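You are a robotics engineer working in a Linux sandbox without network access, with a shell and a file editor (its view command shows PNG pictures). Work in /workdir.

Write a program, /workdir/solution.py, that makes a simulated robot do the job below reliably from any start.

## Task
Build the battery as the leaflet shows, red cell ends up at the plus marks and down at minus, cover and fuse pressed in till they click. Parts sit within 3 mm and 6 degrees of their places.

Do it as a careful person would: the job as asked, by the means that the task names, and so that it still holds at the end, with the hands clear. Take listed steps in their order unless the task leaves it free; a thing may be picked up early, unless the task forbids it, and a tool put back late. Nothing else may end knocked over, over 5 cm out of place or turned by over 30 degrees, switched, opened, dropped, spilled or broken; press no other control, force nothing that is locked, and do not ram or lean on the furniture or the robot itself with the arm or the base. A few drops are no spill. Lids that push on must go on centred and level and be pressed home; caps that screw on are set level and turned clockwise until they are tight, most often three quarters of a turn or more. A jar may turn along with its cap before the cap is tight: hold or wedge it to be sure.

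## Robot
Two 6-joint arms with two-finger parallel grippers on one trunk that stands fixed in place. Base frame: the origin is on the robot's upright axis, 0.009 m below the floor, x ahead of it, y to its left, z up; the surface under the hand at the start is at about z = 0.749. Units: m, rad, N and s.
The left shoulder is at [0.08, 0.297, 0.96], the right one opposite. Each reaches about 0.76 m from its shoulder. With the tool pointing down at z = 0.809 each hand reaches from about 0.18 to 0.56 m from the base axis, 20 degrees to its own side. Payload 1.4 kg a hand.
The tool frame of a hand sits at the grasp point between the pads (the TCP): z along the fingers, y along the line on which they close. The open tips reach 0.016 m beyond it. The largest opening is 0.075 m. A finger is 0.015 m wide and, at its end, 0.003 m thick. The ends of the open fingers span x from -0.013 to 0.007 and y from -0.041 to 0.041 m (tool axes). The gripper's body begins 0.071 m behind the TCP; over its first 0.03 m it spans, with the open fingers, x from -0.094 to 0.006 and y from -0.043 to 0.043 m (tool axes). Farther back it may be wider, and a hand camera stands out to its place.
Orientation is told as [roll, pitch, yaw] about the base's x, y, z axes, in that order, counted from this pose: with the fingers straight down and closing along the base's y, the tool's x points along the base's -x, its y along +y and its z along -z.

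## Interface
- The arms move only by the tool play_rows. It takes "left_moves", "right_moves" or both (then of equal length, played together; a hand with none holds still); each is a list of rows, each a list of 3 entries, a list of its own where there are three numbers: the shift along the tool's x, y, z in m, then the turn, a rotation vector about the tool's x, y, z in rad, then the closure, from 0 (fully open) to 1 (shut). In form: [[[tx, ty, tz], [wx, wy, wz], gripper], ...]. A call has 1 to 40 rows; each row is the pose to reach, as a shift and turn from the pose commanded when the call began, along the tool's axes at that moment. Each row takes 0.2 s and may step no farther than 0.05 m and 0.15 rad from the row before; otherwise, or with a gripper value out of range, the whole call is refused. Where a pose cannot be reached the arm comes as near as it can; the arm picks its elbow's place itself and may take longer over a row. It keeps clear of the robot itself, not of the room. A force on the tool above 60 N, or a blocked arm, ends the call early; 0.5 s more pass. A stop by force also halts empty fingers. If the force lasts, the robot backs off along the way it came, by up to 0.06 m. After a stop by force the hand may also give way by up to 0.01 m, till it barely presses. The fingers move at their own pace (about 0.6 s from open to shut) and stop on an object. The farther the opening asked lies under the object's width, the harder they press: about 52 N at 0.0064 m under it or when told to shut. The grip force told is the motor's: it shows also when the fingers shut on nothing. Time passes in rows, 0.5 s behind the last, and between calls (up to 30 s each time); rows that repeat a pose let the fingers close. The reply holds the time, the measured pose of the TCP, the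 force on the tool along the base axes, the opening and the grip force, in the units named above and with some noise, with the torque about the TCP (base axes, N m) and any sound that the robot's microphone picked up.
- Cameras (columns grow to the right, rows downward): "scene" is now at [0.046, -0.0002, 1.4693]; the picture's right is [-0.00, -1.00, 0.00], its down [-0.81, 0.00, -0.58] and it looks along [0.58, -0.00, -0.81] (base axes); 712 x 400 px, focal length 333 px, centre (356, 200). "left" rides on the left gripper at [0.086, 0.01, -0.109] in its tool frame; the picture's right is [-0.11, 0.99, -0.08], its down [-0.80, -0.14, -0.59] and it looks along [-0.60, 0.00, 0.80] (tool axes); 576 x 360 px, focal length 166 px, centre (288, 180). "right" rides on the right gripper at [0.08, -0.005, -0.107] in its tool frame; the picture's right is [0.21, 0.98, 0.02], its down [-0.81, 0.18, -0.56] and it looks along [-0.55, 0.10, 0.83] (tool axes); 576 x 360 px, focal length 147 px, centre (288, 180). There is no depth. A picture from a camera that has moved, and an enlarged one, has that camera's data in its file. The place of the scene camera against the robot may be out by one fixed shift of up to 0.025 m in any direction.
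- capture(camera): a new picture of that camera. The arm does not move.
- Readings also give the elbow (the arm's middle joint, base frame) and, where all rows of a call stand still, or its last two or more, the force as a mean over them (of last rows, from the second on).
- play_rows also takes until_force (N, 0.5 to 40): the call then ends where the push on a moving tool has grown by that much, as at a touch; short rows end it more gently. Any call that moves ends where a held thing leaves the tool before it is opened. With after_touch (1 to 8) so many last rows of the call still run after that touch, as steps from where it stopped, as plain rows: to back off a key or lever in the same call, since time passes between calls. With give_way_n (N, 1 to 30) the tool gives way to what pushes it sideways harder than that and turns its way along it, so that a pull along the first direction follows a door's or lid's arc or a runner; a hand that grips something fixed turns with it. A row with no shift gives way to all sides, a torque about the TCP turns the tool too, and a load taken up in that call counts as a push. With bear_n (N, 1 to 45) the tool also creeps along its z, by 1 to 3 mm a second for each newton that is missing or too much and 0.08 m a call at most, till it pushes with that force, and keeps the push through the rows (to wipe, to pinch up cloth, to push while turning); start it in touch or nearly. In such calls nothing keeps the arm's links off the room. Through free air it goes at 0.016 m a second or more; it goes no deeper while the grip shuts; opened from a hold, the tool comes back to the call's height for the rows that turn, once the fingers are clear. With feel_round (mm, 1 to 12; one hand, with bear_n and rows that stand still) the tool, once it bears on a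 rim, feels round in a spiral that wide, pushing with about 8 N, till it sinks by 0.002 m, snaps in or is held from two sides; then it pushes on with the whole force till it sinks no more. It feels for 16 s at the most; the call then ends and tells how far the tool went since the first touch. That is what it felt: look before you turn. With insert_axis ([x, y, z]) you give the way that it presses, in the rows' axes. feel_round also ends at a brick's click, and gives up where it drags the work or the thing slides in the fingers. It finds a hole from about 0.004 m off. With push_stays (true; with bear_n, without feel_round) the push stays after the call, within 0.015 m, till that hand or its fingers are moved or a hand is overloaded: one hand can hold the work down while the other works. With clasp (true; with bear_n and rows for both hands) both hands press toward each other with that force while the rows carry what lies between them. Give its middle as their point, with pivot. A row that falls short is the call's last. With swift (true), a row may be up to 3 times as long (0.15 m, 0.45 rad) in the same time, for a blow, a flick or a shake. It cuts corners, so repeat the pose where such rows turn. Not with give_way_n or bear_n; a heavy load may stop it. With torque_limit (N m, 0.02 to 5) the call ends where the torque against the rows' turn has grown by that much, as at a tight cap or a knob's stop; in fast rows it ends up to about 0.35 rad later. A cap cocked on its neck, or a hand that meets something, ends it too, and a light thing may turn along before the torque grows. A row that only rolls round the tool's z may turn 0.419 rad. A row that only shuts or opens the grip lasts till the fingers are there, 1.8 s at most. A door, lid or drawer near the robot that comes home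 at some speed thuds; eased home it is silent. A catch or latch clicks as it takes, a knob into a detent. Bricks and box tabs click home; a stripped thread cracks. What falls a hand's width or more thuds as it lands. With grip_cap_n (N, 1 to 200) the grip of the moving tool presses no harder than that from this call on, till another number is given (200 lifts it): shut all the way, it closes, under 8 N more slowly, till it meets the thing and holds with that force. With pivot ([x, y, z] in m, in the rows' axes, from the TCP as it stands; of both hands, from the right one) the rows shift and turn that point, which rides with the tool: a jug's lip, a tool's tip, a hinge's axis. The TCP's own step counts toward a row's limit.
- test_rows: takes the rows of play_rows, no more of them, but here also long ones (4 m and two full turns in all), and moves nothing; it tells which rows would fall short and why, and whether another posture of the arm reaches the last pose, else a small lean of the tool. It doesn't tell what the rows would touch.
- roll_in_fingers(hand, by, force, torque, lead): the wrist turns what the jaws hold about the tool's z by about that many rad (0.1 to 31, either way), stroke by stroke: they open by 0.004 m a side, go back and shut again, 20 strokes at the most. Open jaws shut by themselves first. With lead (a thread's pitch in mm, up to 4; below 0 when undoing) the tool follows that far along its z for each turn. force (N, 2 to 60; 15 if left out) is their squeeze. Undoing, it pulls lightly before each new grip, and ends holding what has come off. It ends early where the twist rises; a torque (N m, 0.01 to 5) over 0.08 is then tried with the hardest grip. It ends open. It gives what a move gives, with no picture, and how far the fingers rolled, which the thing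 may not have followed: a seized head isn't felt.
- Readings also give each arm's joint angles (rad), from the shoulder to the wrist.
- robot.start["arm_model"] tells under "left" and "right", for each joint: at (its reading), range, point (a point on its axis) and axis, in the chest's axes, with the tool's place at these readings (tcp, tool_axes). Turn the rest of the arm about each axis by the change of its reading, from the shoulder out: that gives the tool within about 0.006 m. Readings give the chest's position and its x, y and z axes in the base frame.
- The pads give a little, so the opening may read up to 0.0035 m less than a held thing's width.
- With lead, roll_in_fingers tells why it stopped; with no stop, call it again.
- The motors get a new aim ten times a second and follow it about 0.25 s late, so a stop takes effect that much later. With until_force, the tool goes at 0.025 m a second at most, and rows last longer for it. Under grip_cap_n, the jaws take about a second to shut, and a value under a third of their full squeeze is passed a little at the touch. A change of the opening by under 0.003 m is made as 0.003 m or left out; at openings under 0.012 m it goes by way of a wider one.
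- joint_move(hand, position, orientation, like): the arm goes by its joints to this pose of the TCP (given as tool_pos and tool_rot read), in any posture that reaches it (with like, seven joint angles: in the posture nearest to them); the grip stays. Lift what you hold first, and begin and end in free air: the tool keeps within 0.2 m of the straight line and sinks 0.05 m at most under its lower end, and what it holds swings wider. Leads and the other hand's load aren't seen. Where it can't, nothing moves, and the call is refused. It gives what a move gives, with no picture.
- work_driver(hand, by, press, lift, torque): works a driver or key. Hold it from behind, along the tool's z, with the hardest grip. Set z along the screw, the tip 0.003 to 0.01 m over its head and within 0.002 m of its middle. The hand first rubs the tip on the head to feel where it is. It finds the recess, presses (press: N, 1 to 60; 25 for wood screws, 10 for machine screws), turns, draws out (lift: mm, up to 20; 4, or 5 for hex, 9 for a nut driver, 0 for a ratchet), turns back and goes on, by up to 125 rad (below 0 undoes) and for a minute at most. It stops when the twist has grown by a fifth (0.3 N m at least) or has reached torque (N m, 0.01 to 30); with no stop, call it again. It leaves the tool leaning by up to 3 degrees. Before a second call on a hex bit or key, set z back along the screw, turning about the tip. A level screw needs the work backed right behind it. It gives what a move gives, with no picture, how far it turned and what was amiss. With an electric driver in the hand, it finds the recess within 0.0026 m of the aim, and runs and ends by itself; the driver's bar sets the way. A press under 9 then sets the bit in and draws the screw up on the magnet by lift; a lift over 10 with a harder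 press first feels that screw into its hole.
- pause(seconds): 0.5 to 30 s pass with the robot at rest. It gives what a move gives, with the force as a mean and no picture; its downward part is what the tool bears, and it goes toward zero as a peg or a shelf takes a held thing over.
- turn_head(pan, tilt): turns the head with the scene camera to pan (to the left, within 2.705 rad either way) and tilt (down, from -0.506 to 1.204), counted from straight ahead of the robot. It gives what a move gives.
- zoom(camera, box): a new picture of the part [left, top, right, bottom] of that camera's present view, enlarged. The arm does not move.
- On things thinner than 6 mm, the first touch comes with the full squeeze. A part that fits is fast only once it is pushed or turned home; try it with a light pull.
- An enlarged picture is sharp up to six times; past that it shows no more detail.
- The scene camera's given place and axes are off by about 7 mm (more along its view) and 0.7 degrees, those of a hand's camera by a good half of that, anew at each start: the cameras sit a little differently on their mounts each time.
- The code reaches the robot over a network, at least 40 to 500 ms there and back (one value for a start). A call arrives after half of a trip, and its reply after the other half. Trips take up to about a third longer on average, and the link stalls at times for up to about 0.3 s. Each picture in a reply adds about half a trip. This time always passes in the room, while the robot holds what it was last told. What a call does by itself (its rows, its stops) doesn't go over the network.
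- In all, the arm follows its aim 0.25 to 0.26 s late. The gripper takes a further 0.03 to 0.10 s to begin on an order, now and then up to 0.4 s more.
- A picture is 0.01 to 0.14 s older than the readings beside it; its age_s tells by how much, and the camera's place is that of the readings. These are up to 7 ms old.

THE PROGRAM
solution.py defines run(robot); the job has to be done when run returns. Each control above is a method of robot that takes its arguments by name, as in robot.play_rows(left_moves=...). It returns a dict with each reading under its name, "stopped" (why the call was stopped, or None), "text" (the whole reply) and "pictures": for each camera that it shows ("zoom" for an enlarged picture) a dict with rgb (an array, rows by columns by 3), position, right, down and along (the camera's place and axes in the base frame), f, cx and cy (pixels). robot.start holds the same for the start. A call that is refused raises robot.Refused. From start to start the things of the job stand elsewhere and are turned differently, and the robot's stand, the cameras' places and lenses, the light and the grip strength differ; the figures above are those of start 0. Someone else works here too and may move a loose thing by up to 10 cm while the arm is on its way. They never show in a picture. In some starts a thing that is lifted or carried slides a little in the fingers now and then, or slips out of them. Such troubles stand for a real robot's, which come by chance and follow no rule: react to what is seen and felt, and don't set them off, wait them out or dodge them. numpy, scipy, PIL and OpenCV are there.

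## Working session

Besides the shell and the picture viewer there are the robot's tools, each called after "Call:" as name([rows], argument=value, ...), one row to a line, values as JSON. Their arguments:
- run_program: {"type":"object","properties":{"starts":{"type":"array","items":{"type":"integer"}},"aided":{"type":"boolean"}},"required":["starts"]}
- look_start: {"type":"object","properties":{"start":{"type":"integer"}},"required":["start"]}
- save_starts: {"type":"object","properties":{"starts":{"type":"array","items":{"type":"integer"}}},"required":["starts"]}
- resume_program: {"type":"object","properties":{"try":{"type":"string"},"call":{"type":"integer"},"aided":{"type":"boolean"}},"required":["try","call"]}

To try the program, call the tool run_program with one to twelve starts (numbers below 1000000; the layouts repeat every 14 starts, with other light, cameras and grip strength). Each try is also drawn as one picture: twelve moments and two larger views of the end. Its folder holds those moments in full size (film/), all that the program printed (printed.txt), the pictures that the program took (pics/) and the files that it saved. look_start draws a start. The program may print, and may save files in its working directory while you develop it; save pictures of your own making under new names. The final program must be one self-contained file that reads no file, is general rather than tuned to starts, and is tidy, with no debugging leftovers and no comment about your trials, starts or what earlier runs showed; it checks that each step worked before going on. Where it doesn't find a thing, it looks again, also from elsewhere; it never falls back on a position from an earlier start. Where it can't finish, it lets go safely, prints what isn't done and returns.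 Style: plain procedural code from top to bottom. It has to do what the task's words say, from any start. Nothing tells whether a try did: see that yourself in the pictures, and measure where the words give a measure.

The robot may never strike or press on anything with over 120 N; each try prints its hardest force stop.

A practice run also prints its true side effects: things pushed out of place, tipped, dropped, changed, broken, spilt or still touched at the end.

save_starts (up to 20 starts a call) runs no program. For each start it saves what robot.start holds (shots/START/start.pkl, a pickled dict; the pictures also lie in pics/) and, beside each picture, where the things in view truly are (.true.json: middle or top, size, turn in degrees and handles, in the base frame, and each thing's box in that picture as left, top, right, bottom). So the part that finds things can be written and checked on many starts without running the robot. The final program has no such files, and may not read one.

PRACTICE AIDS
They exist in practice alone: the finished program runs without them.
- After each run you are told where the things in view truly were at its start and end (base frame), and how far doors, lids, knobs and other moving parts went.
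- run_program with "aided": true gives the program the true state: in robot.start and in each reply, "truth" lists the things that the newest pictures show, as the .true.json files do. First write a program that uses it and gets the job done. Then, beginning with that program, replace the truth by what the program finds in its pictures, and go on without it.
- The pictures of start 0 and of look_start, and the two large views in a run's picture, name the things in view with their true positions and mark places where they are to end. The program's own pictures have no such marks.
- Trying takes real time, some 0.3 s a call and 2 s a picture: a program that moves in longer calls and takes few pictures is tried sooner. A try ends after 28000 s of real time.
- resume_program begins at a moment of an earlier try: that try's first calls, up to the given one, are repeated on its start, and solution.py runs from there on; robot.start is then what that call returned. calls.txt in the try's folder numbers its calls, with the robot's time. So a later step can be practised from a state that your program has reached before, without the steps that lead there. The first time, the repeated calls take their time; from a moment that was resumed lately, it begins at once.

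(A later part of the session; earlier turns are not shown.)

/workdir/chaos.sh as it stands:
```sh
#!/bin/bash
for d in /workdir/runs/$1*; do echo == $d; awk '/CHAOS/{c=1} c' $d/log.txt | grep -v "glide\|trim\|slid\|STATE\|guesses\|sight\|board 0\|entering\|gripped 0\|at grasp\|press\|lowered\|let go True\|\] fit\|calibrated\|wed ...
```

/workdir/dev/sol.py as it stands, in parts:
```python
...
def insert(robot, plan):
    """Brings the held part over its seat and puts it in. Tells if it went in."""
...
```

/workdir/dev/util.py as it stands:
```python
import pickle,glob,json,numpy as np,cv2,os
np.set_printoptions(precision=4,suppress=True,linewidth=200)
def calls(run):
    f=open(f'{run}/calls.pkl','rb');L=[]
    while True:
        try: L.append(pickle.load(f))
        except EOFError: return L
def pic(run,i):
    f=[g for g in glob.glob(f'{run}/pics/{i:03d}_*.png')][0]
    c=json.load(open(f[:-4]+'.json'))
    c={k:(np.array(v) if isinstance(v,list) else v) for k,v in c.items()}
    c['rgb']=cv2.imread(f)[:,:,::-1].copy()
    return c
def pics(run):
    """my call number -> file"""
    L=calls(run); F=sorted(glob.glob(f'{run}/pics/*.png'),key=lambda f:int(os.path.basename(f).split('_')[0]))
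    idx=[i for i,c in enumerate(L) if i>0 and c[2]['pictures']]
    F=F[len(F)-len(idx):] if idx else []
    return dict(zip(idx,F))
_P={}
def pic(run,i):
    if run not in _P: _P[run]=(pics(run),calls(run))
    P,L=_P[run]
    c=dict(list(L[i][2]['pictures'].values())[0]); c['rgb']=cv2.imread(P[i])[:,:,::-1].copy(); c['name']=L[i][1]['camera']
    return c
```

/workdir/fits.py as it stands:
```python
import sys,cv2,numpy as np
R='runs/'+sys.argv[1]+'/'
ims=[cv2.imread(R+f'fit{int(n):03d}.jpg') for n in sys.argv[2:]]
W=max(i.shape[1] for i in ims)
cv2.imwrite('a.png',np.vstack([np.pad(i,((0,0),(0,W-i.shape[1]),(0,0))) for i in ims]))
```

```bash
cd /workdir; ./chaos.sh 040
```

```text
== /workdir/runs/040_start17
[166] CHAOS drop cell [-108. 130. 99.]
[184] CHAOS drop cell [-108. 130. 67.]
[202] CHAOS drop cell [-110. 128. 67.]
[211] lost cell [-108. 131. 32.]
[213] found cell [-91. 165. 9.] [-0.02 -1. 0.01] 76 9 0.5
[319] CHAOS drop cell [-82. 213. 54.]
[455] PLAN cell right 27.5 False 0 87 0.064 [-91. 165. 9.] [-100. -92. 9.]
[477] PLAN cell right 8.2 False 0 40 0.018 [-98. -90. 9.] [-120. 60. 32.]
[528] PLAN spacer right 3.3 True 0 16 0.046 [ 65. -162. 3.] [ 0. 0. 62.]
[537] CHAOS drop spacer [ 67. -158. 85.]
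[546] lost spacer [ 65. -155. 4.]
[548] found spacer [ 71. -168. 9.] [ 0.09 -0.17 0.98] 359 2 0.33
[548] PLAN spacer right 2.7 True 0 2 0.046 [ 71. -167. 4.] [ 0. 0. 62.]
[579] PLAN contact board right 3.0 True 0 9 0.016 [ -38. -189. 3.] [ 0. 0. 72.]
[609] PLAN cover left 13.2 False 0 25 0.026 [ -5. 188. 26.] [ 75. 220. 27.]
[631] PLAN cover right 8.9 False 0 15 0.026 [ 71. 222. 26.] [-100. -92. 0.]
[640] CHAOS drop cover [ 7. 7. 150.]
[649] lost cover [ 70. 188. 26.]
[666] found cover [ 391. -139. 23.] [0.01 0.01 1. ] 172 71 1.26
[670] lost cover [ 391. -139. 23.]
[687] found cover [ 70. -341. 23.] [ 0. -0. 1.] 167 56 0.78
[688] PLAN cover right 2.7 True 0 3 0.052 [ 70. -341. -12.] [ 0. 0. 18.]
[691] The cover is not where it was.
[712] found cover [-68. 85. 60.] [ 1. -0.06 0. ] 165 131 0.46
[715] lost cover [-68. 84. 59.]
[736] BOARD [ 6.2 -3.6 0. ] [ 0. 0. -0.1]
[736] Not done: 1 x cover to be built in; 1 x fuse to be built in.
== /workdir/runs/040_start19
[104] CHAOS drop cell [-127. 86. 53.]
[122] CHAOS drop cell [-126. 88. 69.]
[297] CHAOS drop cell [ 32. 159. 110.]
[306] lost cell [ 31. 158. 32.]
[308] found cell [ 15. 200. 9.] [-0.44 0.9 0. ] 77 8 0.5
[317] CHAOS drop cell [-124. 241. 109.]
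[326] lost cell [-132. 241. 32.]
[362] PLAN cell left 15.0 False 0 83 0.019 [ 14. 200. 9.] [-103. -30. 9.]
[437] found cell [-24. 183. 32.] [ 0. -0. -1.] 76 10 0.3
[465] found cell [-67. 180. 32.] [ 0. -0. -1.] 62 0 0.33
[493] found cell [-24. 183. 32.] [ 0. -0. -1.] 76 10 0.3
[532] BOARD [ 6.1 -2.4 0. ] [0. 0. 0.2]
[532] Not done: 3 x cell to be built in; 1 x spacer to be built in; 1 x contact board to be built in; 1 x cove
== /workdir/runs/040_start22
[198] CHAOS drop cell [-22. 157. 52.]
[248] CHAOS drop cell [-26. 156. 66.]
[257] lost cell [-22. 155. 32.]
[259] found cell [ 13. 120. 9.] [-0.98 0.2 0.02] 85 5 0.31
[303] CHAOS drop cell [-16. 186. 101.]
[312] lost cell [-33. 225. 32.]
[314] found cell [ 29. 173. 9.] [ 0.88 -0.48 -0.01] 73 17 0.4
[374] PLAN cell left 7.5 False 0 41 0.019 [ 13. 120. 9.] [-103. -30. 9.]
[385] CHAOS drop cell [ 15. 120. 71.]
[394] lost cell [ 33. 174. 9.]
[396] found cell [ 71. 142. 9.] [ 0.61 -0.79 0.01] 72 18 0.36
[396] PLAN cell left 8.0 False 0 42 0.019 [ 20. 118. 9.] [-100. -92. 9.]
[482] PLAN cell left 10.2 False 0 44 0.019 [ 71. 142. 9.] [-103. -30. 9.]
[485] The cell is not where it was.
[491] found cell [ 71. 142. 9.] [ 0.61 -0.79 0.01] 73 17 0.36
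[491] PLAN cell left 11.2 False 0 44 0.019 [ 71. 142. 9.] [-103. -30. 9.]
[494] The cell is not where it was.
[500] found cell [ 71. 142. 9.] [ 0.61 -0.79 0.01] 72 18 0.36
[500] PLAN cell left 12.2 False 0 44 0.019 [ 71. 142. 9.] [-103. -30. 9.]
[503] The cell is not where it was.
[509] found cell [ 71. 142. 9.] [ 0.61 -0.79 0.01] 73 17 0.36
[509] PLAN cell left 13.2 False 0 44 0.019 [ 71. 142. 9.] [-103. -30. 9.]
[512] The cell is not where it was.
[518] found cell [ 71. 142. 9.] [ 0.61 -0.79 0.01] 73 17 0.36
[518] PLAN cell left 13.5 False 0 45 0.019 [ 71. 142. 9.] [-100. -92. 9.]
[521] The cell is not where it was.
[527] found cell [ 70. 142. 9.] [ 0.61 -0.79 0.01] 73 17 0.36
[527] PLAN cell left 14.2 False 0 44 0.019 [ 70. 142. 9.] [-103. -30. 9.]
[530] The cell is not where it was.
[536] found cell [ 70. 142. 9.] [ 0.61 -0.79 0.01] 73 17 0.36
[536] PLAN cell left 14.5 False 0 45 0.019 [ 70. 142. 9.] [-100. -92. 9.]
[539] The cell is not where it was.
[545] found cell [ 70. 142. 9.] [ 0.61 -0.79 0. ] 72 18 0.36
[545] PLAN cell left 13.8 False 0 45 0.019 [ 70. 142. 9.] [-100. -92. 9.]
[548] The cell is not where it was.
[554] found cell [ 70. 142. 9.] [ 0.61 -0.79 0. ] 73 17 0.37
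[554] PLAN cell left 14.8 False 0 45 0.019 [ 70. 142. 9.] [-100. -92. 9.]
[557] The cell is not where it was.
[563] found cell [ 70. 142. 9.] [ 0.61 -0.79 0.01] 73 17 0.36
[563] PLAN cell left 15.2 False 0 44 0.019 [ 70. 142. 9.] [-103. -30. 9.]
[614] PLAN spacer right 3.0 True 0 2 0.048 [ -6. -176. 6.] [ 0. 0. 62.]
[643] PLAN contact board right 2.8 True 0 9 0.017 [ 82. -178. 5.] [ 0. 0. 72.]
[651] CHAOS drop contact board [ 82. -179. 25.]
[663] PLAN contact board right 2.9 True 0 10 0.017 [ 83. -179. 5.] [ 0. 0. 72.]
[693] PLAN cover left 12.9 False 0 29 0.072 [ 76. 191. 26.] [ 58. 100. 27.]
[703] CHAOS drop cover [ 77. 192. 45.]
[712] PLAN cover left 13.0 False 0 28 0.072 [ 75. 191. 26.] [ 58. 100. 27.]
[735] PLAN cover left 6.5 True 0 22 0.027 [ 54. 101. 26.] [ 0. 0. 18.]
[794] PLAN fuse right 8.9 False 0 13 0.019 [-118. -236. 2.] [ -90. -102. 2.]
[803] CHAOS drop fuse [-100. -208. 72.]
[812] lost fuse [-134. -240. 2.]
[814] found fuse [-106. -214. 2.] [-0.75 -0.66 -0. ] 146 0 0.29
[814] PLAN fuse right 16.6 False 0 12 0.019 [ -96. -205. 2.] [-120. 73. 2.]
[837] PLAN fuse left 6.4 True 0.0052 1 0.019 [-121. 70. 2.] [-0. 4. 89.]
[875] wedged True [-0.2 1.6 3.6] [ 3.4 -16.3]
[928] BOARD [ 9.8 -2.8 -0. ] [ 0. 0. -0.]
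[928] The battery is built.
== /workdir/runs/040_start25
[200] CHAOS drop cell [-24. 158. 50.]
[209] lost cell [-20. 162. 32.]
[211] found cell [ 11. 161. 9.] [-0.71 0.71 0. ] 77 14 0.42
[253] CHAOS drop cell [-114. 204. 50.]
[303] CHAOS drop cell [-69. 231. 66.]
[312] lost cell [-64. 232. 32.]
[314] found cell [-48. 217. 21.] [ 0.85 -0.53 0.01] 56 0 0.41
[320] The cell was not gripped.
[363] CHAOS drop cell [ -0. 195. 50.]
[372] lost cell [ -1. 202. 32.]
[374] found cell [ 8. 193. 32.] [-0. 0. 1.] 78 8 0.23
[403] PLAN cell right 8.7 False 0 44 0.018 [-47. 217. 19.] [-103. -30. 9.]
[411] TEXT stopped in row 10 (right hand): the held thing left the tool; the commanded pose is now the measure
[411] A move was stopped: stopped in row 10 (right hand): the held thing left the tool; the commanded pose is 
[420] lost cell [-103. -28. 9.]
[422] found cell [-66. 154. 10.] [ 0.9 -0.43 -0. ] 70 15 0.4
[422] PLAN cell right 17.5 False 0 51 0.018 [ 10. 160. 9.] [-103. -30. 9.]
[505] PLAN cell left 33.9 False 0 87 0.066 [-66. 154. 9.] [88. 60. 9.]
[514] TEXT stopped in row 7 (left hand): the held thing left the tool; the commanded pose is now the measured 
[514] A move was stopped: stopped in row 7 (left hand): the held thing left the tool; the commanded pose is no
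[516] The cell was not gripped.
[523] PLAN cell left 34.9 False 0 87 0.066 [-67. 155. 9.] [88. 60. 9.]
[547] lost cell [91. 60. 9.]
[549] found cell [100. 60. 9.] [-0.03 1. 0.01] 82 8 0.49
[581] PLAN spacer right 3.2 True 0 2 0.048 [ -42. -178. 5.] [ 0. 0. 62.]
[619] PLAN contact board right 2.9 True 0 9 0.016 [ 50. -181. 2.] [ 0. 0. 72.]
[628] CHAOS drop contact board [ 48. -174. 100.]
[640] PLAN contact board right 2.9 True 0 8 0.016 [ 46. -175. 2.] [ 0. 0. 72.]
[675] PLAN cover right 8.7 False 0 15 0.027 [107. 195. 26.] [ -90. -115. 0.]
[682] TEXT stopped in row 8 (right hand): the held thing left the tool; the commanded pose is now the measured
[682] A move was stopped: stopped in row 8 (right hand): the held thing left the tool; the commanded pose is n
[684] The cover was not gripped.
[691] PLAN cover right 9.7 False 0 15 0.027 [105. 194. 26.] [ -90. -115. 0.]
[701] CHAOS drop cover [102. 190. 42.]
[710] PLAN cover left 9.9 False 0 15 0.027 [103. 189. 26.] [ 75. 185. 0.]
[729] PLAN cover left 3.3 True 0 4 0.054 [ 72. 185. -0.] [ 0. 0. 18.]
[783] PLAN fuse right 11.7 False 0 19 0.019 [-117. -75. 2.] [-103. -115. 2.]
[791] CHAOS drop fuse [-114. -74. 25.]
[800] PLAN fuse right 11.8 False 0 20 0.019 [-113. -74. 2.] [-103. -115. 2.]
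[821] PLAN fuse right 5.6 True 0.0052 0 0.019 [-105. -115. 2.] [ 0. 4. 89.]
[858] wedged True [-0.5 3. 5.1] [ 1. -16.7]
[909] BOARD [ 4.9 -2.1 0. ] [0. 0. 0.3]
[909] The battery is built.
```

```bash
cd /workdir && grep -B1 "not where it was" runs/0{29,30,36,40}*/log.txt | grep "fit" | sed 's/  */ /g; s/.log.txt//' | cut -c6-130; python3 fits.py 040_start22 485; cp a.png b.png; python3 fits.py 036_start126 569; python3 - <<'F'
import cv2,numpy as np,sys
sys.path.insert(0,'dev')
from util import *
ims=[cv2.imread('b.png'),cv2.imread('a.png'),np.hstack([pic('runs/040_start17',n)['rgb'][:,:,::-1] for n in (647,648)])]
cv2.imwrite('a.png',np.vstack([cv2.resize(i,(1152,int(i.shape[0]*1152/i.shape[1]))) for i in ims]))
F
```

```text
036_start126-[569] fit fuse s0/0 s13/13 l11/54 l31/34 moved [1.5 0.6 0.1] [ 3.9 -0.2 -0.1] [ -1. 3. -6. 7. -12. 4.]
036_start126-[578] fit fuse s0/0 s13/13 l19/54 l30/33 moved [-0.2 -0.3 0.1] [-0. -0.4 -0. ] [ -2. 2. -6. 9. -13. 3.]
036_start136-[233] fit cell s17/22 s151/189 l14/62 l294/307 moved [-0.8 -0.1 -0. ] [-0.7 -0.2 0.3] [ 7. 2. -7. 10. 3. 3.]
036_start139-[120] fit cell s23/45 s233/242 l33/88 l213/220 moved [ 0. -0.1 0.2] [0. 0. 0.] [ 2. -4. 3. 2. -0. -2.]
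040_start17-[691] fit cover s32/207 s19/19 r38/190 r0/0 moved [ 0.5 3.8 -0.2] [-1.3 0.4 1. ] [ 1. -4. -2. 3. -5. 9.]
040_start22-[485] fit cell s8/70 s21/69 l58/90 l30/59 moved [3.3 1.7 0.8] [-0.1 0.2 0. ] [11. 1. -5. 1. 9. 6.]
040_start22-[494] fit cell s7/64 s22/69 l59/90 l32/59 moved [3.9 1.2 0.6] [-0.2 0.4 0. ] [ 7. 0. -3. -3. 10. 10.]
040_start22-[503] fit cell s10/69 s20/69 l54/90 l35/60 moved [3.8 1.8 0.7] [-0.4 0.4 0. ] [12. -0. -4. -2. 11. 10.]
040_start22-[512] fit cell s10/68 s22/68 l58/90 l37/59 moved [2.6 1.1 0.8] [ 0.4 0. -0. ] [ 6. -4. -2. 7. 10. 24.]
040_start22-[521] fit cell s9/73 s27/72 l31/36 l35/77 moved [3.3 1.7 0.6] [-0.9 -0.3 -0. ] [ 11. -5. -10. 26. -2. 19.]
040_start22-[530] fit cell s8/69 s20/68 l57/90 l32/59 moved [4.1 1.6 0.7] [-0.2 0.4 0. ] [10. -0. -4. -1. 7. 8.]
040_start22-[539] fit cell s10/73 s25/71 l30/35 l39/75 moved [3. 1.5 0.6] [-0.6 -0.3 -0. ] [ 9. -1. -13. 25. -2. 19.]
040_start22-[548] fit cell s10/71 s25/71 l31/35 l37/77 moved [3.5 1.7 0.6] [-1. -0.3 -0. ] [ 12. -2. -10. 22. 2. 20.]
040_start22-[557] fit cell s11/71 s25/71 l29/34 l40/79 moved [3.5 1.7 0.6] [-0.8 -0.3 -0. ] [ 12. -2. -12. 25. 2. 20.]
```

View /workdir/a.png

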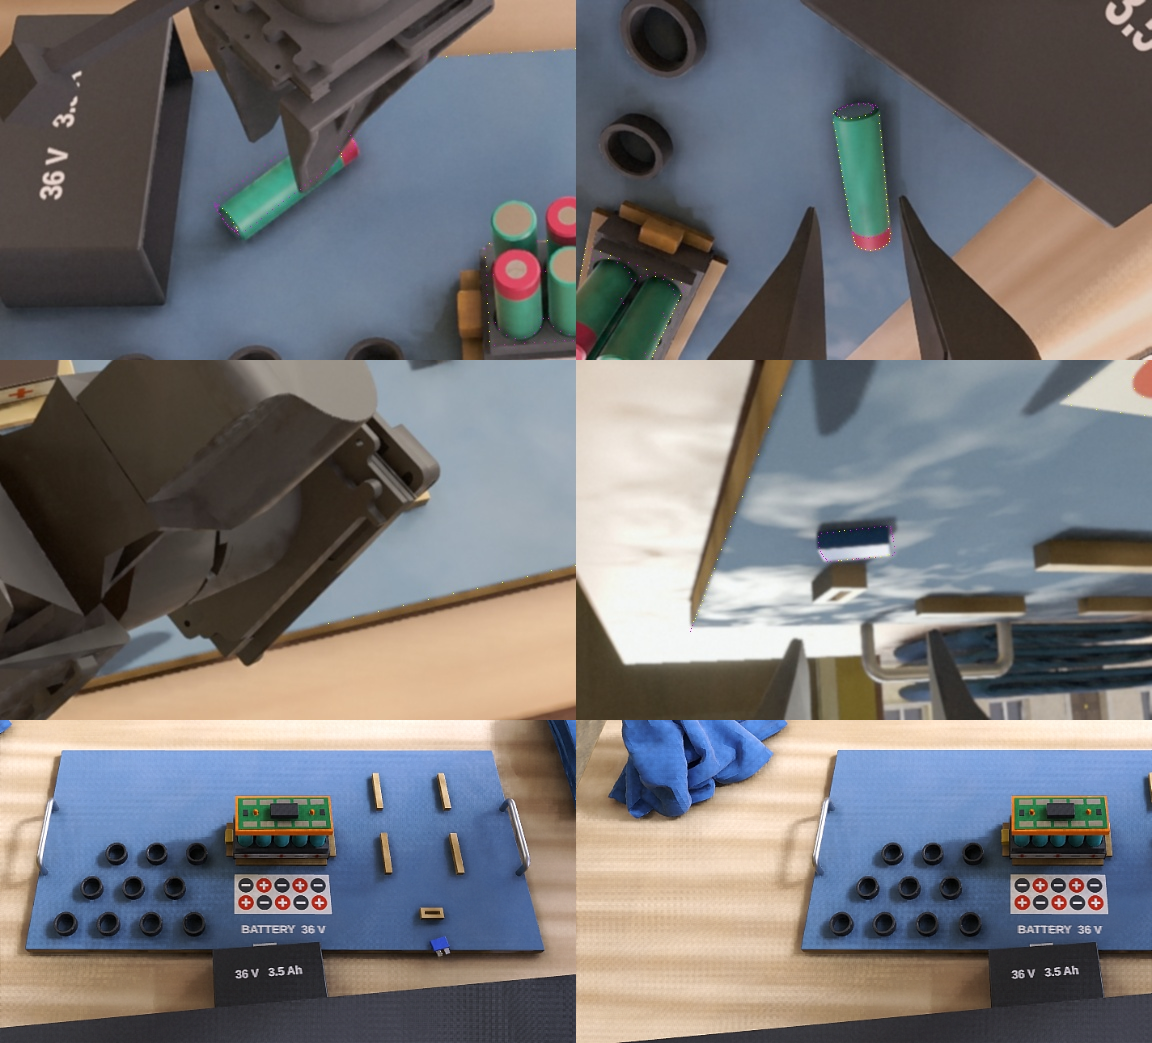

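```bash
cd /workdir && wc -l src/*.py && cat build.sh
```

```text
   193 src/1_geometry.py
   194 src/2_motion.py
   185 src/3_vision.py
   217 src/4_calib.py
   174 src/5_shapes.py
   318 src/6_find.py
   198 src/7_plan.py
   352 src/8_handle.py
   232 src/9_job.py
  2063 total
#!/bin/bash
# build.sh [extra files]: dev build with logger;  build.sh final: clean build
cd /workdir
cat src/*.py > dev/sol.py
if [ "$1" = final ]; then grep -v '# DEV$' dev/sol.py > solution.py; else cat dev/sol.py "$@" dev/logger.py > solution.py; fi
mkdir -p /tmp/chk && cd /tmp/chk && python3 -c "import runpy; runpy.run_path(\"/workdir/solution.py\")"
```

```bash
cd /workdir && cat src/8_handle.py
```

```text
# ---------------------------------------------------------------- taking and putting

FINGERTIPS = TIP + [[0, -0.01, 0], [0, 0.01, 0]]


def lifted(hand, pose, height):
    """Motor angles for the pose raised to this height, with the tool leaning outward as far as that needs."""
    axis = unit(np.cross(pose[0] - shoulder(hand), UP))
    tries = [motor_angles(hand, (np.r_[pose[0][:2], height], turn(lean * axis) @ pose[1])) for lean in np.arange(0, 0.8, 0.03)]
    return np.clip(next((q for q in tries if joint_margin(q) > 0), max(tries, key=joint_margin)), JOINT_LOW, JOINT_HIGH)


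def route_to(hand, end, held=None):
    """Motor angles up from where the hand is, across above everything, and down to the end pose."""
    start, maps = true_pose(hand), height_maps(others(held))
    cloud = gripper_cloud(hand, 5 * round(200 * ARM[hand]["width"]))
    if held:
        cloud = np.vstack([cloud, held["grip"][0] + part_cloud(held["kind"]) @ held["grip"][1].T])
    for height in np.arange(min(start[0][2], end[0][2], 0.99), 1.0, 0.01):
        across = np.linspace(*[lifted(hand, pose, max(height, pose[0][2])) for pose in (start, end)], 30)
        if not any(crowding(maps, shifted(true_pose(hand, q), -0.018 * UP), cloud) for q in across):
            break
    up, down = [[lifted(hand, pose, z) for z in np.arange(pose[0][2], height, 0.015)] for pose in (start, end)]
    return up[1:] + list(across) + down[::-1]


def travel(robot, hand, end, held=None):
    return glide(robot, {hand: route_to(hand, end, held)}, 0.12 if held else 0.17)


def go_to_rest(robot, *hands):
    glide(robot, {hand: route_to(hand, rest_pose(hand)) for hand in hands}, 0.17)
    for hand in hands:
        ARM[hand]["local"] = np.zeros(6)


def refit(views, part, spread, holder=None, odds=0.8, reach=12):
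    """Brings the part's pose and the arms' calibration into line with the pictures. Tells if the part is there."""
    before = part["pose"], {hand: arm["local"] for hand, arm in ARM.items()}
    from_hands = [view for view in views if view["camera"] in ARM]
    for reaches in ((reach, 5, 4), (4, 3, 2, 2)):
        pose, corrections, met, missed = fit_part(views, part, spread, reaches, True, holder)
        for view in from_hands:
            correct_arm(view, corrections[view["camera"]])
        part["pose"] = compose(true_pose(holder), pose) if holder else pose
    dev_fit(views, part, before, met, missed, holder)  # DEV
    if met < max(20, odds * missed):
        part["pose"] = before[0]
        for view in from_hands:
            correct_arm(view, before[1][view["camera"]] - ARM[view["camera"]]["local"])
        return False
    if holder:
        part["grip"] = pose
    return True


def start_from_best(views, part, poses, spread):
    """Gives the part that one of the poses from which it fits the pictures best, and tells which it is."""
    scores = []
    for pose in poses:
        part["pose"] = pose
        met, missed = fit_part(views, part, spread, (14, 4, 3, 3), True)[2:]
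        scores.append((met - missed) / (met + missed + 20))
    print("guesses", np.round(scores, 2))  # DEV
    part["pose"] = poses[np.argmax(scores)]
    return np.argmax(scores)


def close_views(robot, cameras, part, point, marks=()):
    views = [look_at(robot, camera, point, 3.6 if part["kind"] == "fuse" else 2.2) for camera in cameras]
    for view in views:
        if view["camera"] in ARM:
            align_hand(view, marks)
    return views


def likeliest_grip(views, hand, part):
    """Tries all the ways in which the part may have slid and swung between the pads."""
    tool, pad = true_pose(hand), mid_pad(6)
    step, swing = (0.0005, 0.06) if part["kind"] == "fuse" else (0.001, 0.025)
    slides = step * np.array([(x, 0, z) for x in range(-14, 15) for z in range(-14, 15)])
    outlines, found = [], []
    for view in views:
        outline, seen = visible_outline(view, part)
        outline = outline[seen & in_picture(view, project(view, at(part["pose"], outline[:, :3])))]
        outlines += [(view, outline[::1 + len(outline) // 90])] * (len(outline) > 0)
    for angle in swing * np.arange(-12, 13):
        grip = compose((pad - ry(angle) @ pad, ry(angle)), part["grip"])
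        scores = -np.linalg.norm(slides, axis=1) / step - abs(angle) / swing
        for view, outline in outlines:
            outline = placed(outline, compose(tool, grip))
            across = traced(view, outline)[2] * max(1, 0.8 * step * view["f"] / norm(view["pose"][0] - tool[0]))
            scores += contrast(view, outline, project(view, outline[:, :3] + (slides @ tool[1].T)[:, None]), across).sum(1)
        found.append((scores.max(), shifted(grip, slides[scores.argmax()])))
    grip = max(found, key=lambda f: f[0])[1]
    print("slid", ((compose(grip, invert(part["grip"]))[0] + (grip[1] @ part["grip"][1].T - np.eye(3)) @ pad) * 1000).round(1), np.degrees(turn_vector(grip[1] @ part["grip"][1].T)[1]).round(1))  # DEV
    return grip


def measure_held(robot, hand, part, focus):
    """Measures how the part lies in the fingers. Tells if it was seen there."""
    part["pose"] = compose(true_pose(hand), part["grip"])
    views = close_views(robot, ("scene", OTHER[hand], hand), part, focus)
    part["pose"] = compose(true_pose(hand), part["grip"])
    part["pose"] = compose(true_pose(hand), likeliest_grip(views, hand, part))
    return refit(views, part, IN_FINGERS, hand, reach=5 if part["kind"] in ("cell", "fuse") else 20)


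def holding(hand, hold):
    return -0.0045 < ARM[hand]["width"] - hold["width"] < 0.003


def height_left(hand, goal, points):
    return -shortfall(hand, goal, points)[0][:, 2].mean()


def swing_to(hand, goal, points):
    """Motor angles after the swing of the shoulder that brings the points to their height at the goal."""
    miss, J = shortfall(hand, goal, points)
    return ARM[hand]["q"] + [0, miss[:, 2].mean() / J[:, 2, 1].mean(), 0, 0, 0, 0]


def take(robot, plan):
    """Picks the part up as planned. Tells if it is in the fingers."""
    hand, part, hold = plan["hand"], plan["part"], plan["grasp"]
    part["pose"] = pose = plan["from"]
    ARM[hand].update(opening=hold["opening"] / 1000, local=np.zeros(6))
    if not travel(robot, hand, backed(compose(pose, hold["pose"]), 0.012, 0.02)):
        return False
    middle, spread = middle_of(part), spread_of(part)
    views = close_views(robot, ("scene", hand), part, middle, KIT["loose"])
    reverse = compose((middle - rz(np.pi) @ middle, rz(np.pi)), pose)
    if part["kind"] == "fuse" and abs(pose[1][2, 2]) < 0.5 and start_from_best(views, part, [pose, reverse], spread):
        print("The fuse lies the other way round.")
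        return False
    if not refit(views, part, spread):
        print("The", part["kind"], "is not where it was.")
        forget(part)
        KIT["near_views"] = views[1:]
        return False
    goal, room = compose(part["pose"], hold["pose"]), hold["opening"] / 1000 - hold["width"]
    rise = 0.005 if room > 0.011 else 0.017
    if not move(robot, hand, backed(goal, 0.012, rise), shifted(goal, rise * UP), speed=0.05):
        return False
    trim(robot, hand, goal, FINGERTIPS, np.clip(room / 10, 0.0005, 0.0014))
    glide(robot, {hand: [swing_to(hand, shifted(goal, max(rise - 0.008, 0) * UP), FINGERTIPS)]}, 0.02, False)
    if rise > 0.008:
        move(robot, hand, goal, speed=0.02, free=False)
    print("at grasp", (compose(invert(goal), true_pose(hand))[0] * 1000).round(1))  # DEV
    if norm(true_pose(hand)[0] - goal[0]) < 0.006:
        set_opening(robot, hand, 0.0)
        found, nominal = compose(invert(true_pose(hand)), part["pose"]), invert(hold["pose"])
        part["grip"] = np.where([1, 0, 1], found[0], nominal[0]), nominal[1]
        print("gripped", ARM[hand]["width"], round(hold["width"], 4), (compose(invert(goal), true_pose(hand))[0] * 1000).round(1))  # DEV
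        if holding(hand, hold) and move(robot, hand, shifted(true_pose(hand), 0.022 * UP), speed=0.05, free=False) and holding(hand, hold):
            return True
    print("The", part["kind"], "was not gripped.")
    let_go(robot, hand, hold["opening"])
    return False


def let_go(robot, hand, opening):
    """Stops pushing, opens the fingers to so many millimetres, and draws them back."""
    bear(robot, hand, 0)
    set_opening(robot, hand, opening / 1000)
    pose = backed(true_pose(hand))
    move(robot, hand, pose, shifted(pose, 0.02 * UP), speed=0.05, free=False)


def lowest_points(part, pose):
    """Points of the held part, in the tool's frame, that lead the way as it is lowered to the pose."""
    points = np.vstack(SOLIDS[part["kind"]])
    heights = points[:, 2] * np.sign(pose[1][2, 2])
    points = points[heights < heights.min() + 1]
    return at(part["grip"], points.mean(0, keepdims=True) if part["kind"] == "cell" else points[np.argsort(points @ [0.1, 1, 0.1])[[0, -1]]])


def tool_for(part, pose):
    """The tool's pose that has the held part at this pose."""
    return compose(pose, invert(part["grip"]))


def carry(robot, plan, pose):
    """Brings the held part to this pose. Tells if it is still in the fingers."""
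    hand, part = plan["hand"], plan["part"]
    ARM[hand]["local"] = ARM[hand]["local"] / 2
    return travel(robot, hand, tool_for(part, pose), part) and holding(hand, plan["grasp"])


def put_down(robot, plan):
    """Sets the held part on a free place."""
    hand, part = plan["hand"], plan["part"]
    if carry(robot, plan, shifted(plan["to"], 0.02 * UP)):
        measure_held(robot, hand, part, middle_of(dict(part, pose=plan["to"])) + 0.02 * UP)
        goal = tool_for(part, plan["to"])
        move(robot, hand, shifted(goal, 0.012 * UP), shifted(goal, (plan["drop"] or -0.005) * UP), speed=0.03, free=False)
    let_go(robot, hand, plan["grasp"]["opening"])
    part.update(pose=plan["to"], propped=False)


def put_aside(robot, plan):
    """Sets the held part on the best free place for this grasp, or else back where it was."""
    part, key = plan["part"], (plan["hand"], plan["number"])
    maps = height_maps(others(part))
    tables = [stand(maps, part["kind"], pose, [(0, 0)]) for pose in spare_poses(maps, part)]
    ways = [table[key] for table in tables if key in table] or [(0, plan["from"])]
    put_down(robot, dict(plan, to=min(ways, key=lambda way: way[0])[1], drop=0))


def watch(robot, hand, point):
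    """Brings the hand's camera near to the point, from its own side."""
    R = rest_pose(hand)[1]
    ARM[hand]["opening"] = 0.0
    travel(robot, hand, (point + [-0.07, 0.27 * SIDE[hand], 0.11] - R @ ARM[hand]["mount"][0], R))


def lower_in(robot, plan, goal, points):
    """Lowers the held part from the mouth of its seat step by step, rubbing it round if it sticks. Tells if it is in far enough."""
    hand, (_, entry, _, enough) = plan["hand"], np.multiply(SEATS[plan["part"]["kind"]], KIT["scale"])
    end, forces = plan["drop"] if plan["drop"] > 0.004 else -0.004, [3, 6]
    left, stuck = height_left(hand, goal, points), False
    while left > min(enough, plan["drop"] + 0.003) and holding(hand, plan["grasp"]):
        if stuck and (not forces or left > entry + 0.006) or norm(shortfall(hand, goal, points)[0].mean(0)[:2]) > 0.008:
            return left < enough
        if stuck:
            bear(robot, hand, forces.pop(0), points.mean(0), 1.5)
        else:
            step = 0.01 if left > entry - 0.004 else 0.025
            move(robot, hand, shifted(goal, max(left - step, end) * UP), speed=0.03, free=False)
        left, stuck = height_left(hand, goal, points), height_left(hand, goal, points) > left - 0.004
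        print("lowered", len(forces), (shortfall(hand, goal, points)[0].mean(0) * 1000).round(1), plan["drop"])  # DEV
    return left < enough


def wedge_in(robot, plan, goal, points):
    """Works the lower blade of the held fuse into the slot, then draws the other in after it. Tells if the cameras show them there."""
    hand, part, seat = plan["hand"], plan["part"], seat_pose("fuse", None)
    outward = unit((seat[0] - shoulder(hand)) * [1, 1, 0])
    for force, draw in ((3, 0), (6, 0), (9, 0), (7, 2.5), (0, 0)):
        bear(robot, hand, force, points.mean(0), aside=force / 3 * outward - draw * seat[1][:, 1])
        print("wedging", (shortfall(hand, goal, points)[0].mean(0) * 1000).round(1), ARM[hand]["force"])  # DEV
    seen = measure_held(robot, hand, part, seat[0] + 0.007 * UP)
    u, v, z = within(seat, part["pose"][0])
    print("wedged", seen, np.round([u, v, z], 1), np.degrees(np.arcsin(part["pose"][1][:, 2] @ seat[1]))[:2].round(1))  # DEV
    return seen and abs(u) < 1.2 and abs(v) < 3.5 and z < SEATS["fuse"][3]


def insert(robot, plan):
    """Brings the held part over its seat and puts it in. Tells if it went in."""
    hand, part, seat = plan["hand"], plan["part"], plan["to"]
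    _, entry, clear, _ = np.multiply(SEATS[part["kind"]], KIT["scale"])
    focus, fine = seat[0] + entry * UP, part["kind"] == "fuse"
    if not carry(robot, plan, shifted(seat, (clear + 0.018) * UP)):
        return False
    if fine:
        watch(robot, OTHER[hand], focus)
    for attempt in range(3):
        if not holding(hand, plan["grasp"]) or not measure_held(robot, hand, part, focus):
            return False
        goal, points = tool_for(part, seat), lowest_points(part, seat)
        rises = np.linspace(max(height_left(hand, goal, points), entry + 0.012), entry + 0.006, 6)
        if not glide(robot, {hand: [lifted(hand, goal, goal[0][2] + z) for z in rises]}, 0.05) or not holding(hand, plan["grasp"]):
            return False
        for _ in range(3 if fine or attempt else 1):
            measure_held(robot, hand, part, focus)
            goal, points = tool_for(part, seat), lowest_points(part, seat)
            if not trim(robot, hand, shifted(goal, entry * UP), points, 0.0005):
                break
        if height_left(hand, goal, points) < entry + 0.014:
            glide(robot, {hand: [swing_to(hand, shifted(goal, (entry - 0.003) * UP), points)]}, 0.02, False)
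            print("entering", (shortfall(hand, shifted(goal, entry * UP), points)[0].mean(0) * 1000).round(1))  # DEV
            if (wedge_in if fine else lower_in)(robot, plan, goal, points):
                return True
        clear_of_it = shifted(true_pose(hand), (0.014 + max(entry - height_left(hand, goal, points), 0)) * UP)
        if move(robot, hand, clear_of_it, speed=0.04, free=False) and true_pose(hand)[0][2] < clear_of_it[0][2] - 0.01:
            return True    # it holds against a light pull
        print("The", part["kind"], "did not go in.")
    return False


def top_of(part):
    axis = part["pose"][1][:, 2]
    return part["pose"][0] + axis * np.sign(axis[2]) * KIT["scale"] * np.vstack(SOLIDS[part["kind"]])[:, 2].max()


def press_home(robot, part, most):
    """Presses on the part's top with the fingers a little apart, harder and harder till a little past its click."""
    maps, opening, ways = height_maps(others(None)), 9, []
    for hand, lean, bearing in itertools.product(SIDE, (0, 2, 4, 7, 10, 15, 20), range(-90, 91, 15) if part["kind"] == "cell" else [0]):
        R = KIT["board"][1] @ tool_axes(*np.radians([bearing, lean]))
        ways.append((pose_cost(maps, hand, (top_of(part) + 0.005 * UP - R @ TIP, R), opening, 0.003) + lean / 2, hand, R))
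    cost, hand, R = min(ways, key=lambda way: way[0])
    ARM[hand].update(opening=opening / 1000, local=np.zeros(6))
    if cost < np.inf and travel(robot, hand, (top_of(part) + 0.02 * UP - R @ TIP, R)):
        refit(close_views(robot, ("scene", hand), part, top_of(part), [part]), part, STANDING_PROUD)
        goal, clicks = (top_of(part) - R @ TIP, R), KIT["clicks"]
        move(robot, hand, shifted(goal, 0.006 * UP), speed=0.04)
        trim(robot, hand, goal, TIP[None], 0.0007)
        glide(robot, {hand: [swing_to(hand, shifted(goal, -0.002 * UP), TIP[None])]}, 0.02, False)
        leeway = (0.0045, 0.007) + np.abs(top_of(part) - part["pose"][0])[:2]
        for force in range(5, most + 1, 5):
            if force > most or not bear(robot, hand, force) or np.any(np.abs(shortfall(hand, goal, TIP[None])[0][0, :2]) > leeway):
                break
            if KIT["clicks"] > clicks:
                most = min(most, force + 10)
            print("press", force, (shortfall(hand, goal, TIP[None])[0][0] * 1000).round(1), ARM[hand]["force"], ARM[hand]["width"])  # DEV
        print("pressed", force, KIT["clicks"] - clicks, R[2, 2])  # DEV
        let_go(robot, hand, opening)
    go_to_rest(robot, hand)


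def drag_board(robot, goal):
    """Leads the held board to the goal and past it by as much as the wrists give, pushing harder while it lags."""
    past = shifted(goal, 0.005 * unit(goal[0] - KIT["board"][0]))
    starts = {hand: true_pose(hand) for hand in SIDE}
    ends = {hand: compose(past, compose(invert(KIT["board"]), starts[hand])) for hand in SIDE}
    forces = {hand: 2 * unit(ends[hand][0] - starts[hand][0]) for hand in SIDE}
    steps = 1 + int(max(norm(ends[hand][0] - starts[hand][0]) for hand in SIDE) / 0.02)
    for step in range(1, steps + 9):
        poses = {hand: between(starts[hand], ends[hand], min(step / steps, 1)) for hand in SIDE}
        aims = {hand: motor_angles(hand, poses[hand]) - ARM[hand]["sag"] + strain(hand, forces[hand]) for hand in SIDE}
        ran = play(robot, {hand: list(np.linspace(ARM[hand]["aim"], aims[hand], 5)[1:]) for hand in SIDE})
        lags = {hand: (poses[hand][0] - true_pose(hand)[0]) * [1, 1, 0] for hand in SIDE}
        print("slide", *[(d * 1000).round(1)[:2] for d in lags.values()], *[f.round(1)[:2] for f in forces.values()])  # DEV
        forces = {hand: forces[hand] + 80 * lags[hand] for hand in SIDE}
        if not ran or max(map(norm, forces.values())) > 14 or (step >= steps and max(map(norm, lags.values())) < 0.005):
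            break
    put_board(shifted(goal, sum(true_pose(hand)[0] - ends[hand][0] for hand in SIDE) * [0.5, 0.5, 0]))
    play(robot, {hand: list(np.linspace(arm["aim"], arm["q"] - arm["sag"], 5)) for hand, arm in ARM.items()})


def slide_board(robot, goal):
    """Takes the board by both handles and slides it to the goal."""
    maps, grips = height_maps(others(None)), {}
    for hand, side in SIDE.items():
        holds = [grasp((u, side * HANDLE_V, HANDLE_TOP - 4), R, mid_pad(8), 8)["pose"] for u in (-30, 0, 30) for R in leaning(0, range(0, 45, 5))]
        costs = [pose_cost(maps, hand, compose(KIT["board"], hold), 26) + (0 if reachable(hand, compose(goal, hold)) else np.inf) for hold in holds]
        if min(costs) == np.inf:
            return False
        grips[hand] = compose(KIT["board"], holds[np.argmin(costs)])
        ARM[hand].update(opening=0.026, local=np.zeros(6))
    arrived = (glide(robot, {hand: route_to(hand, shifted(grips[hand], 0.04 * UP)) for hand in SIDE}, 0.17)
               and glide(robot, {hand: straight(hand, [grips[hand]]) for hand in SIDE}, 0.05))
    if arrived and all(0.003 < set_opening(robot, hand, 0.0) < 0.012 for hand in SIDE):
        drag_board(robot, goal)
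    for hand in SIDE:
        set_opening(robot, hand, 0.026)
    glide(robot, {hand: straight(hand, [shifted(true_pose(hand), 0.045 * UP)]) for hand in SIDE}, 0.05, False)
    go_to_rest(robot, *SIDE)
    return find_board(robot)
```

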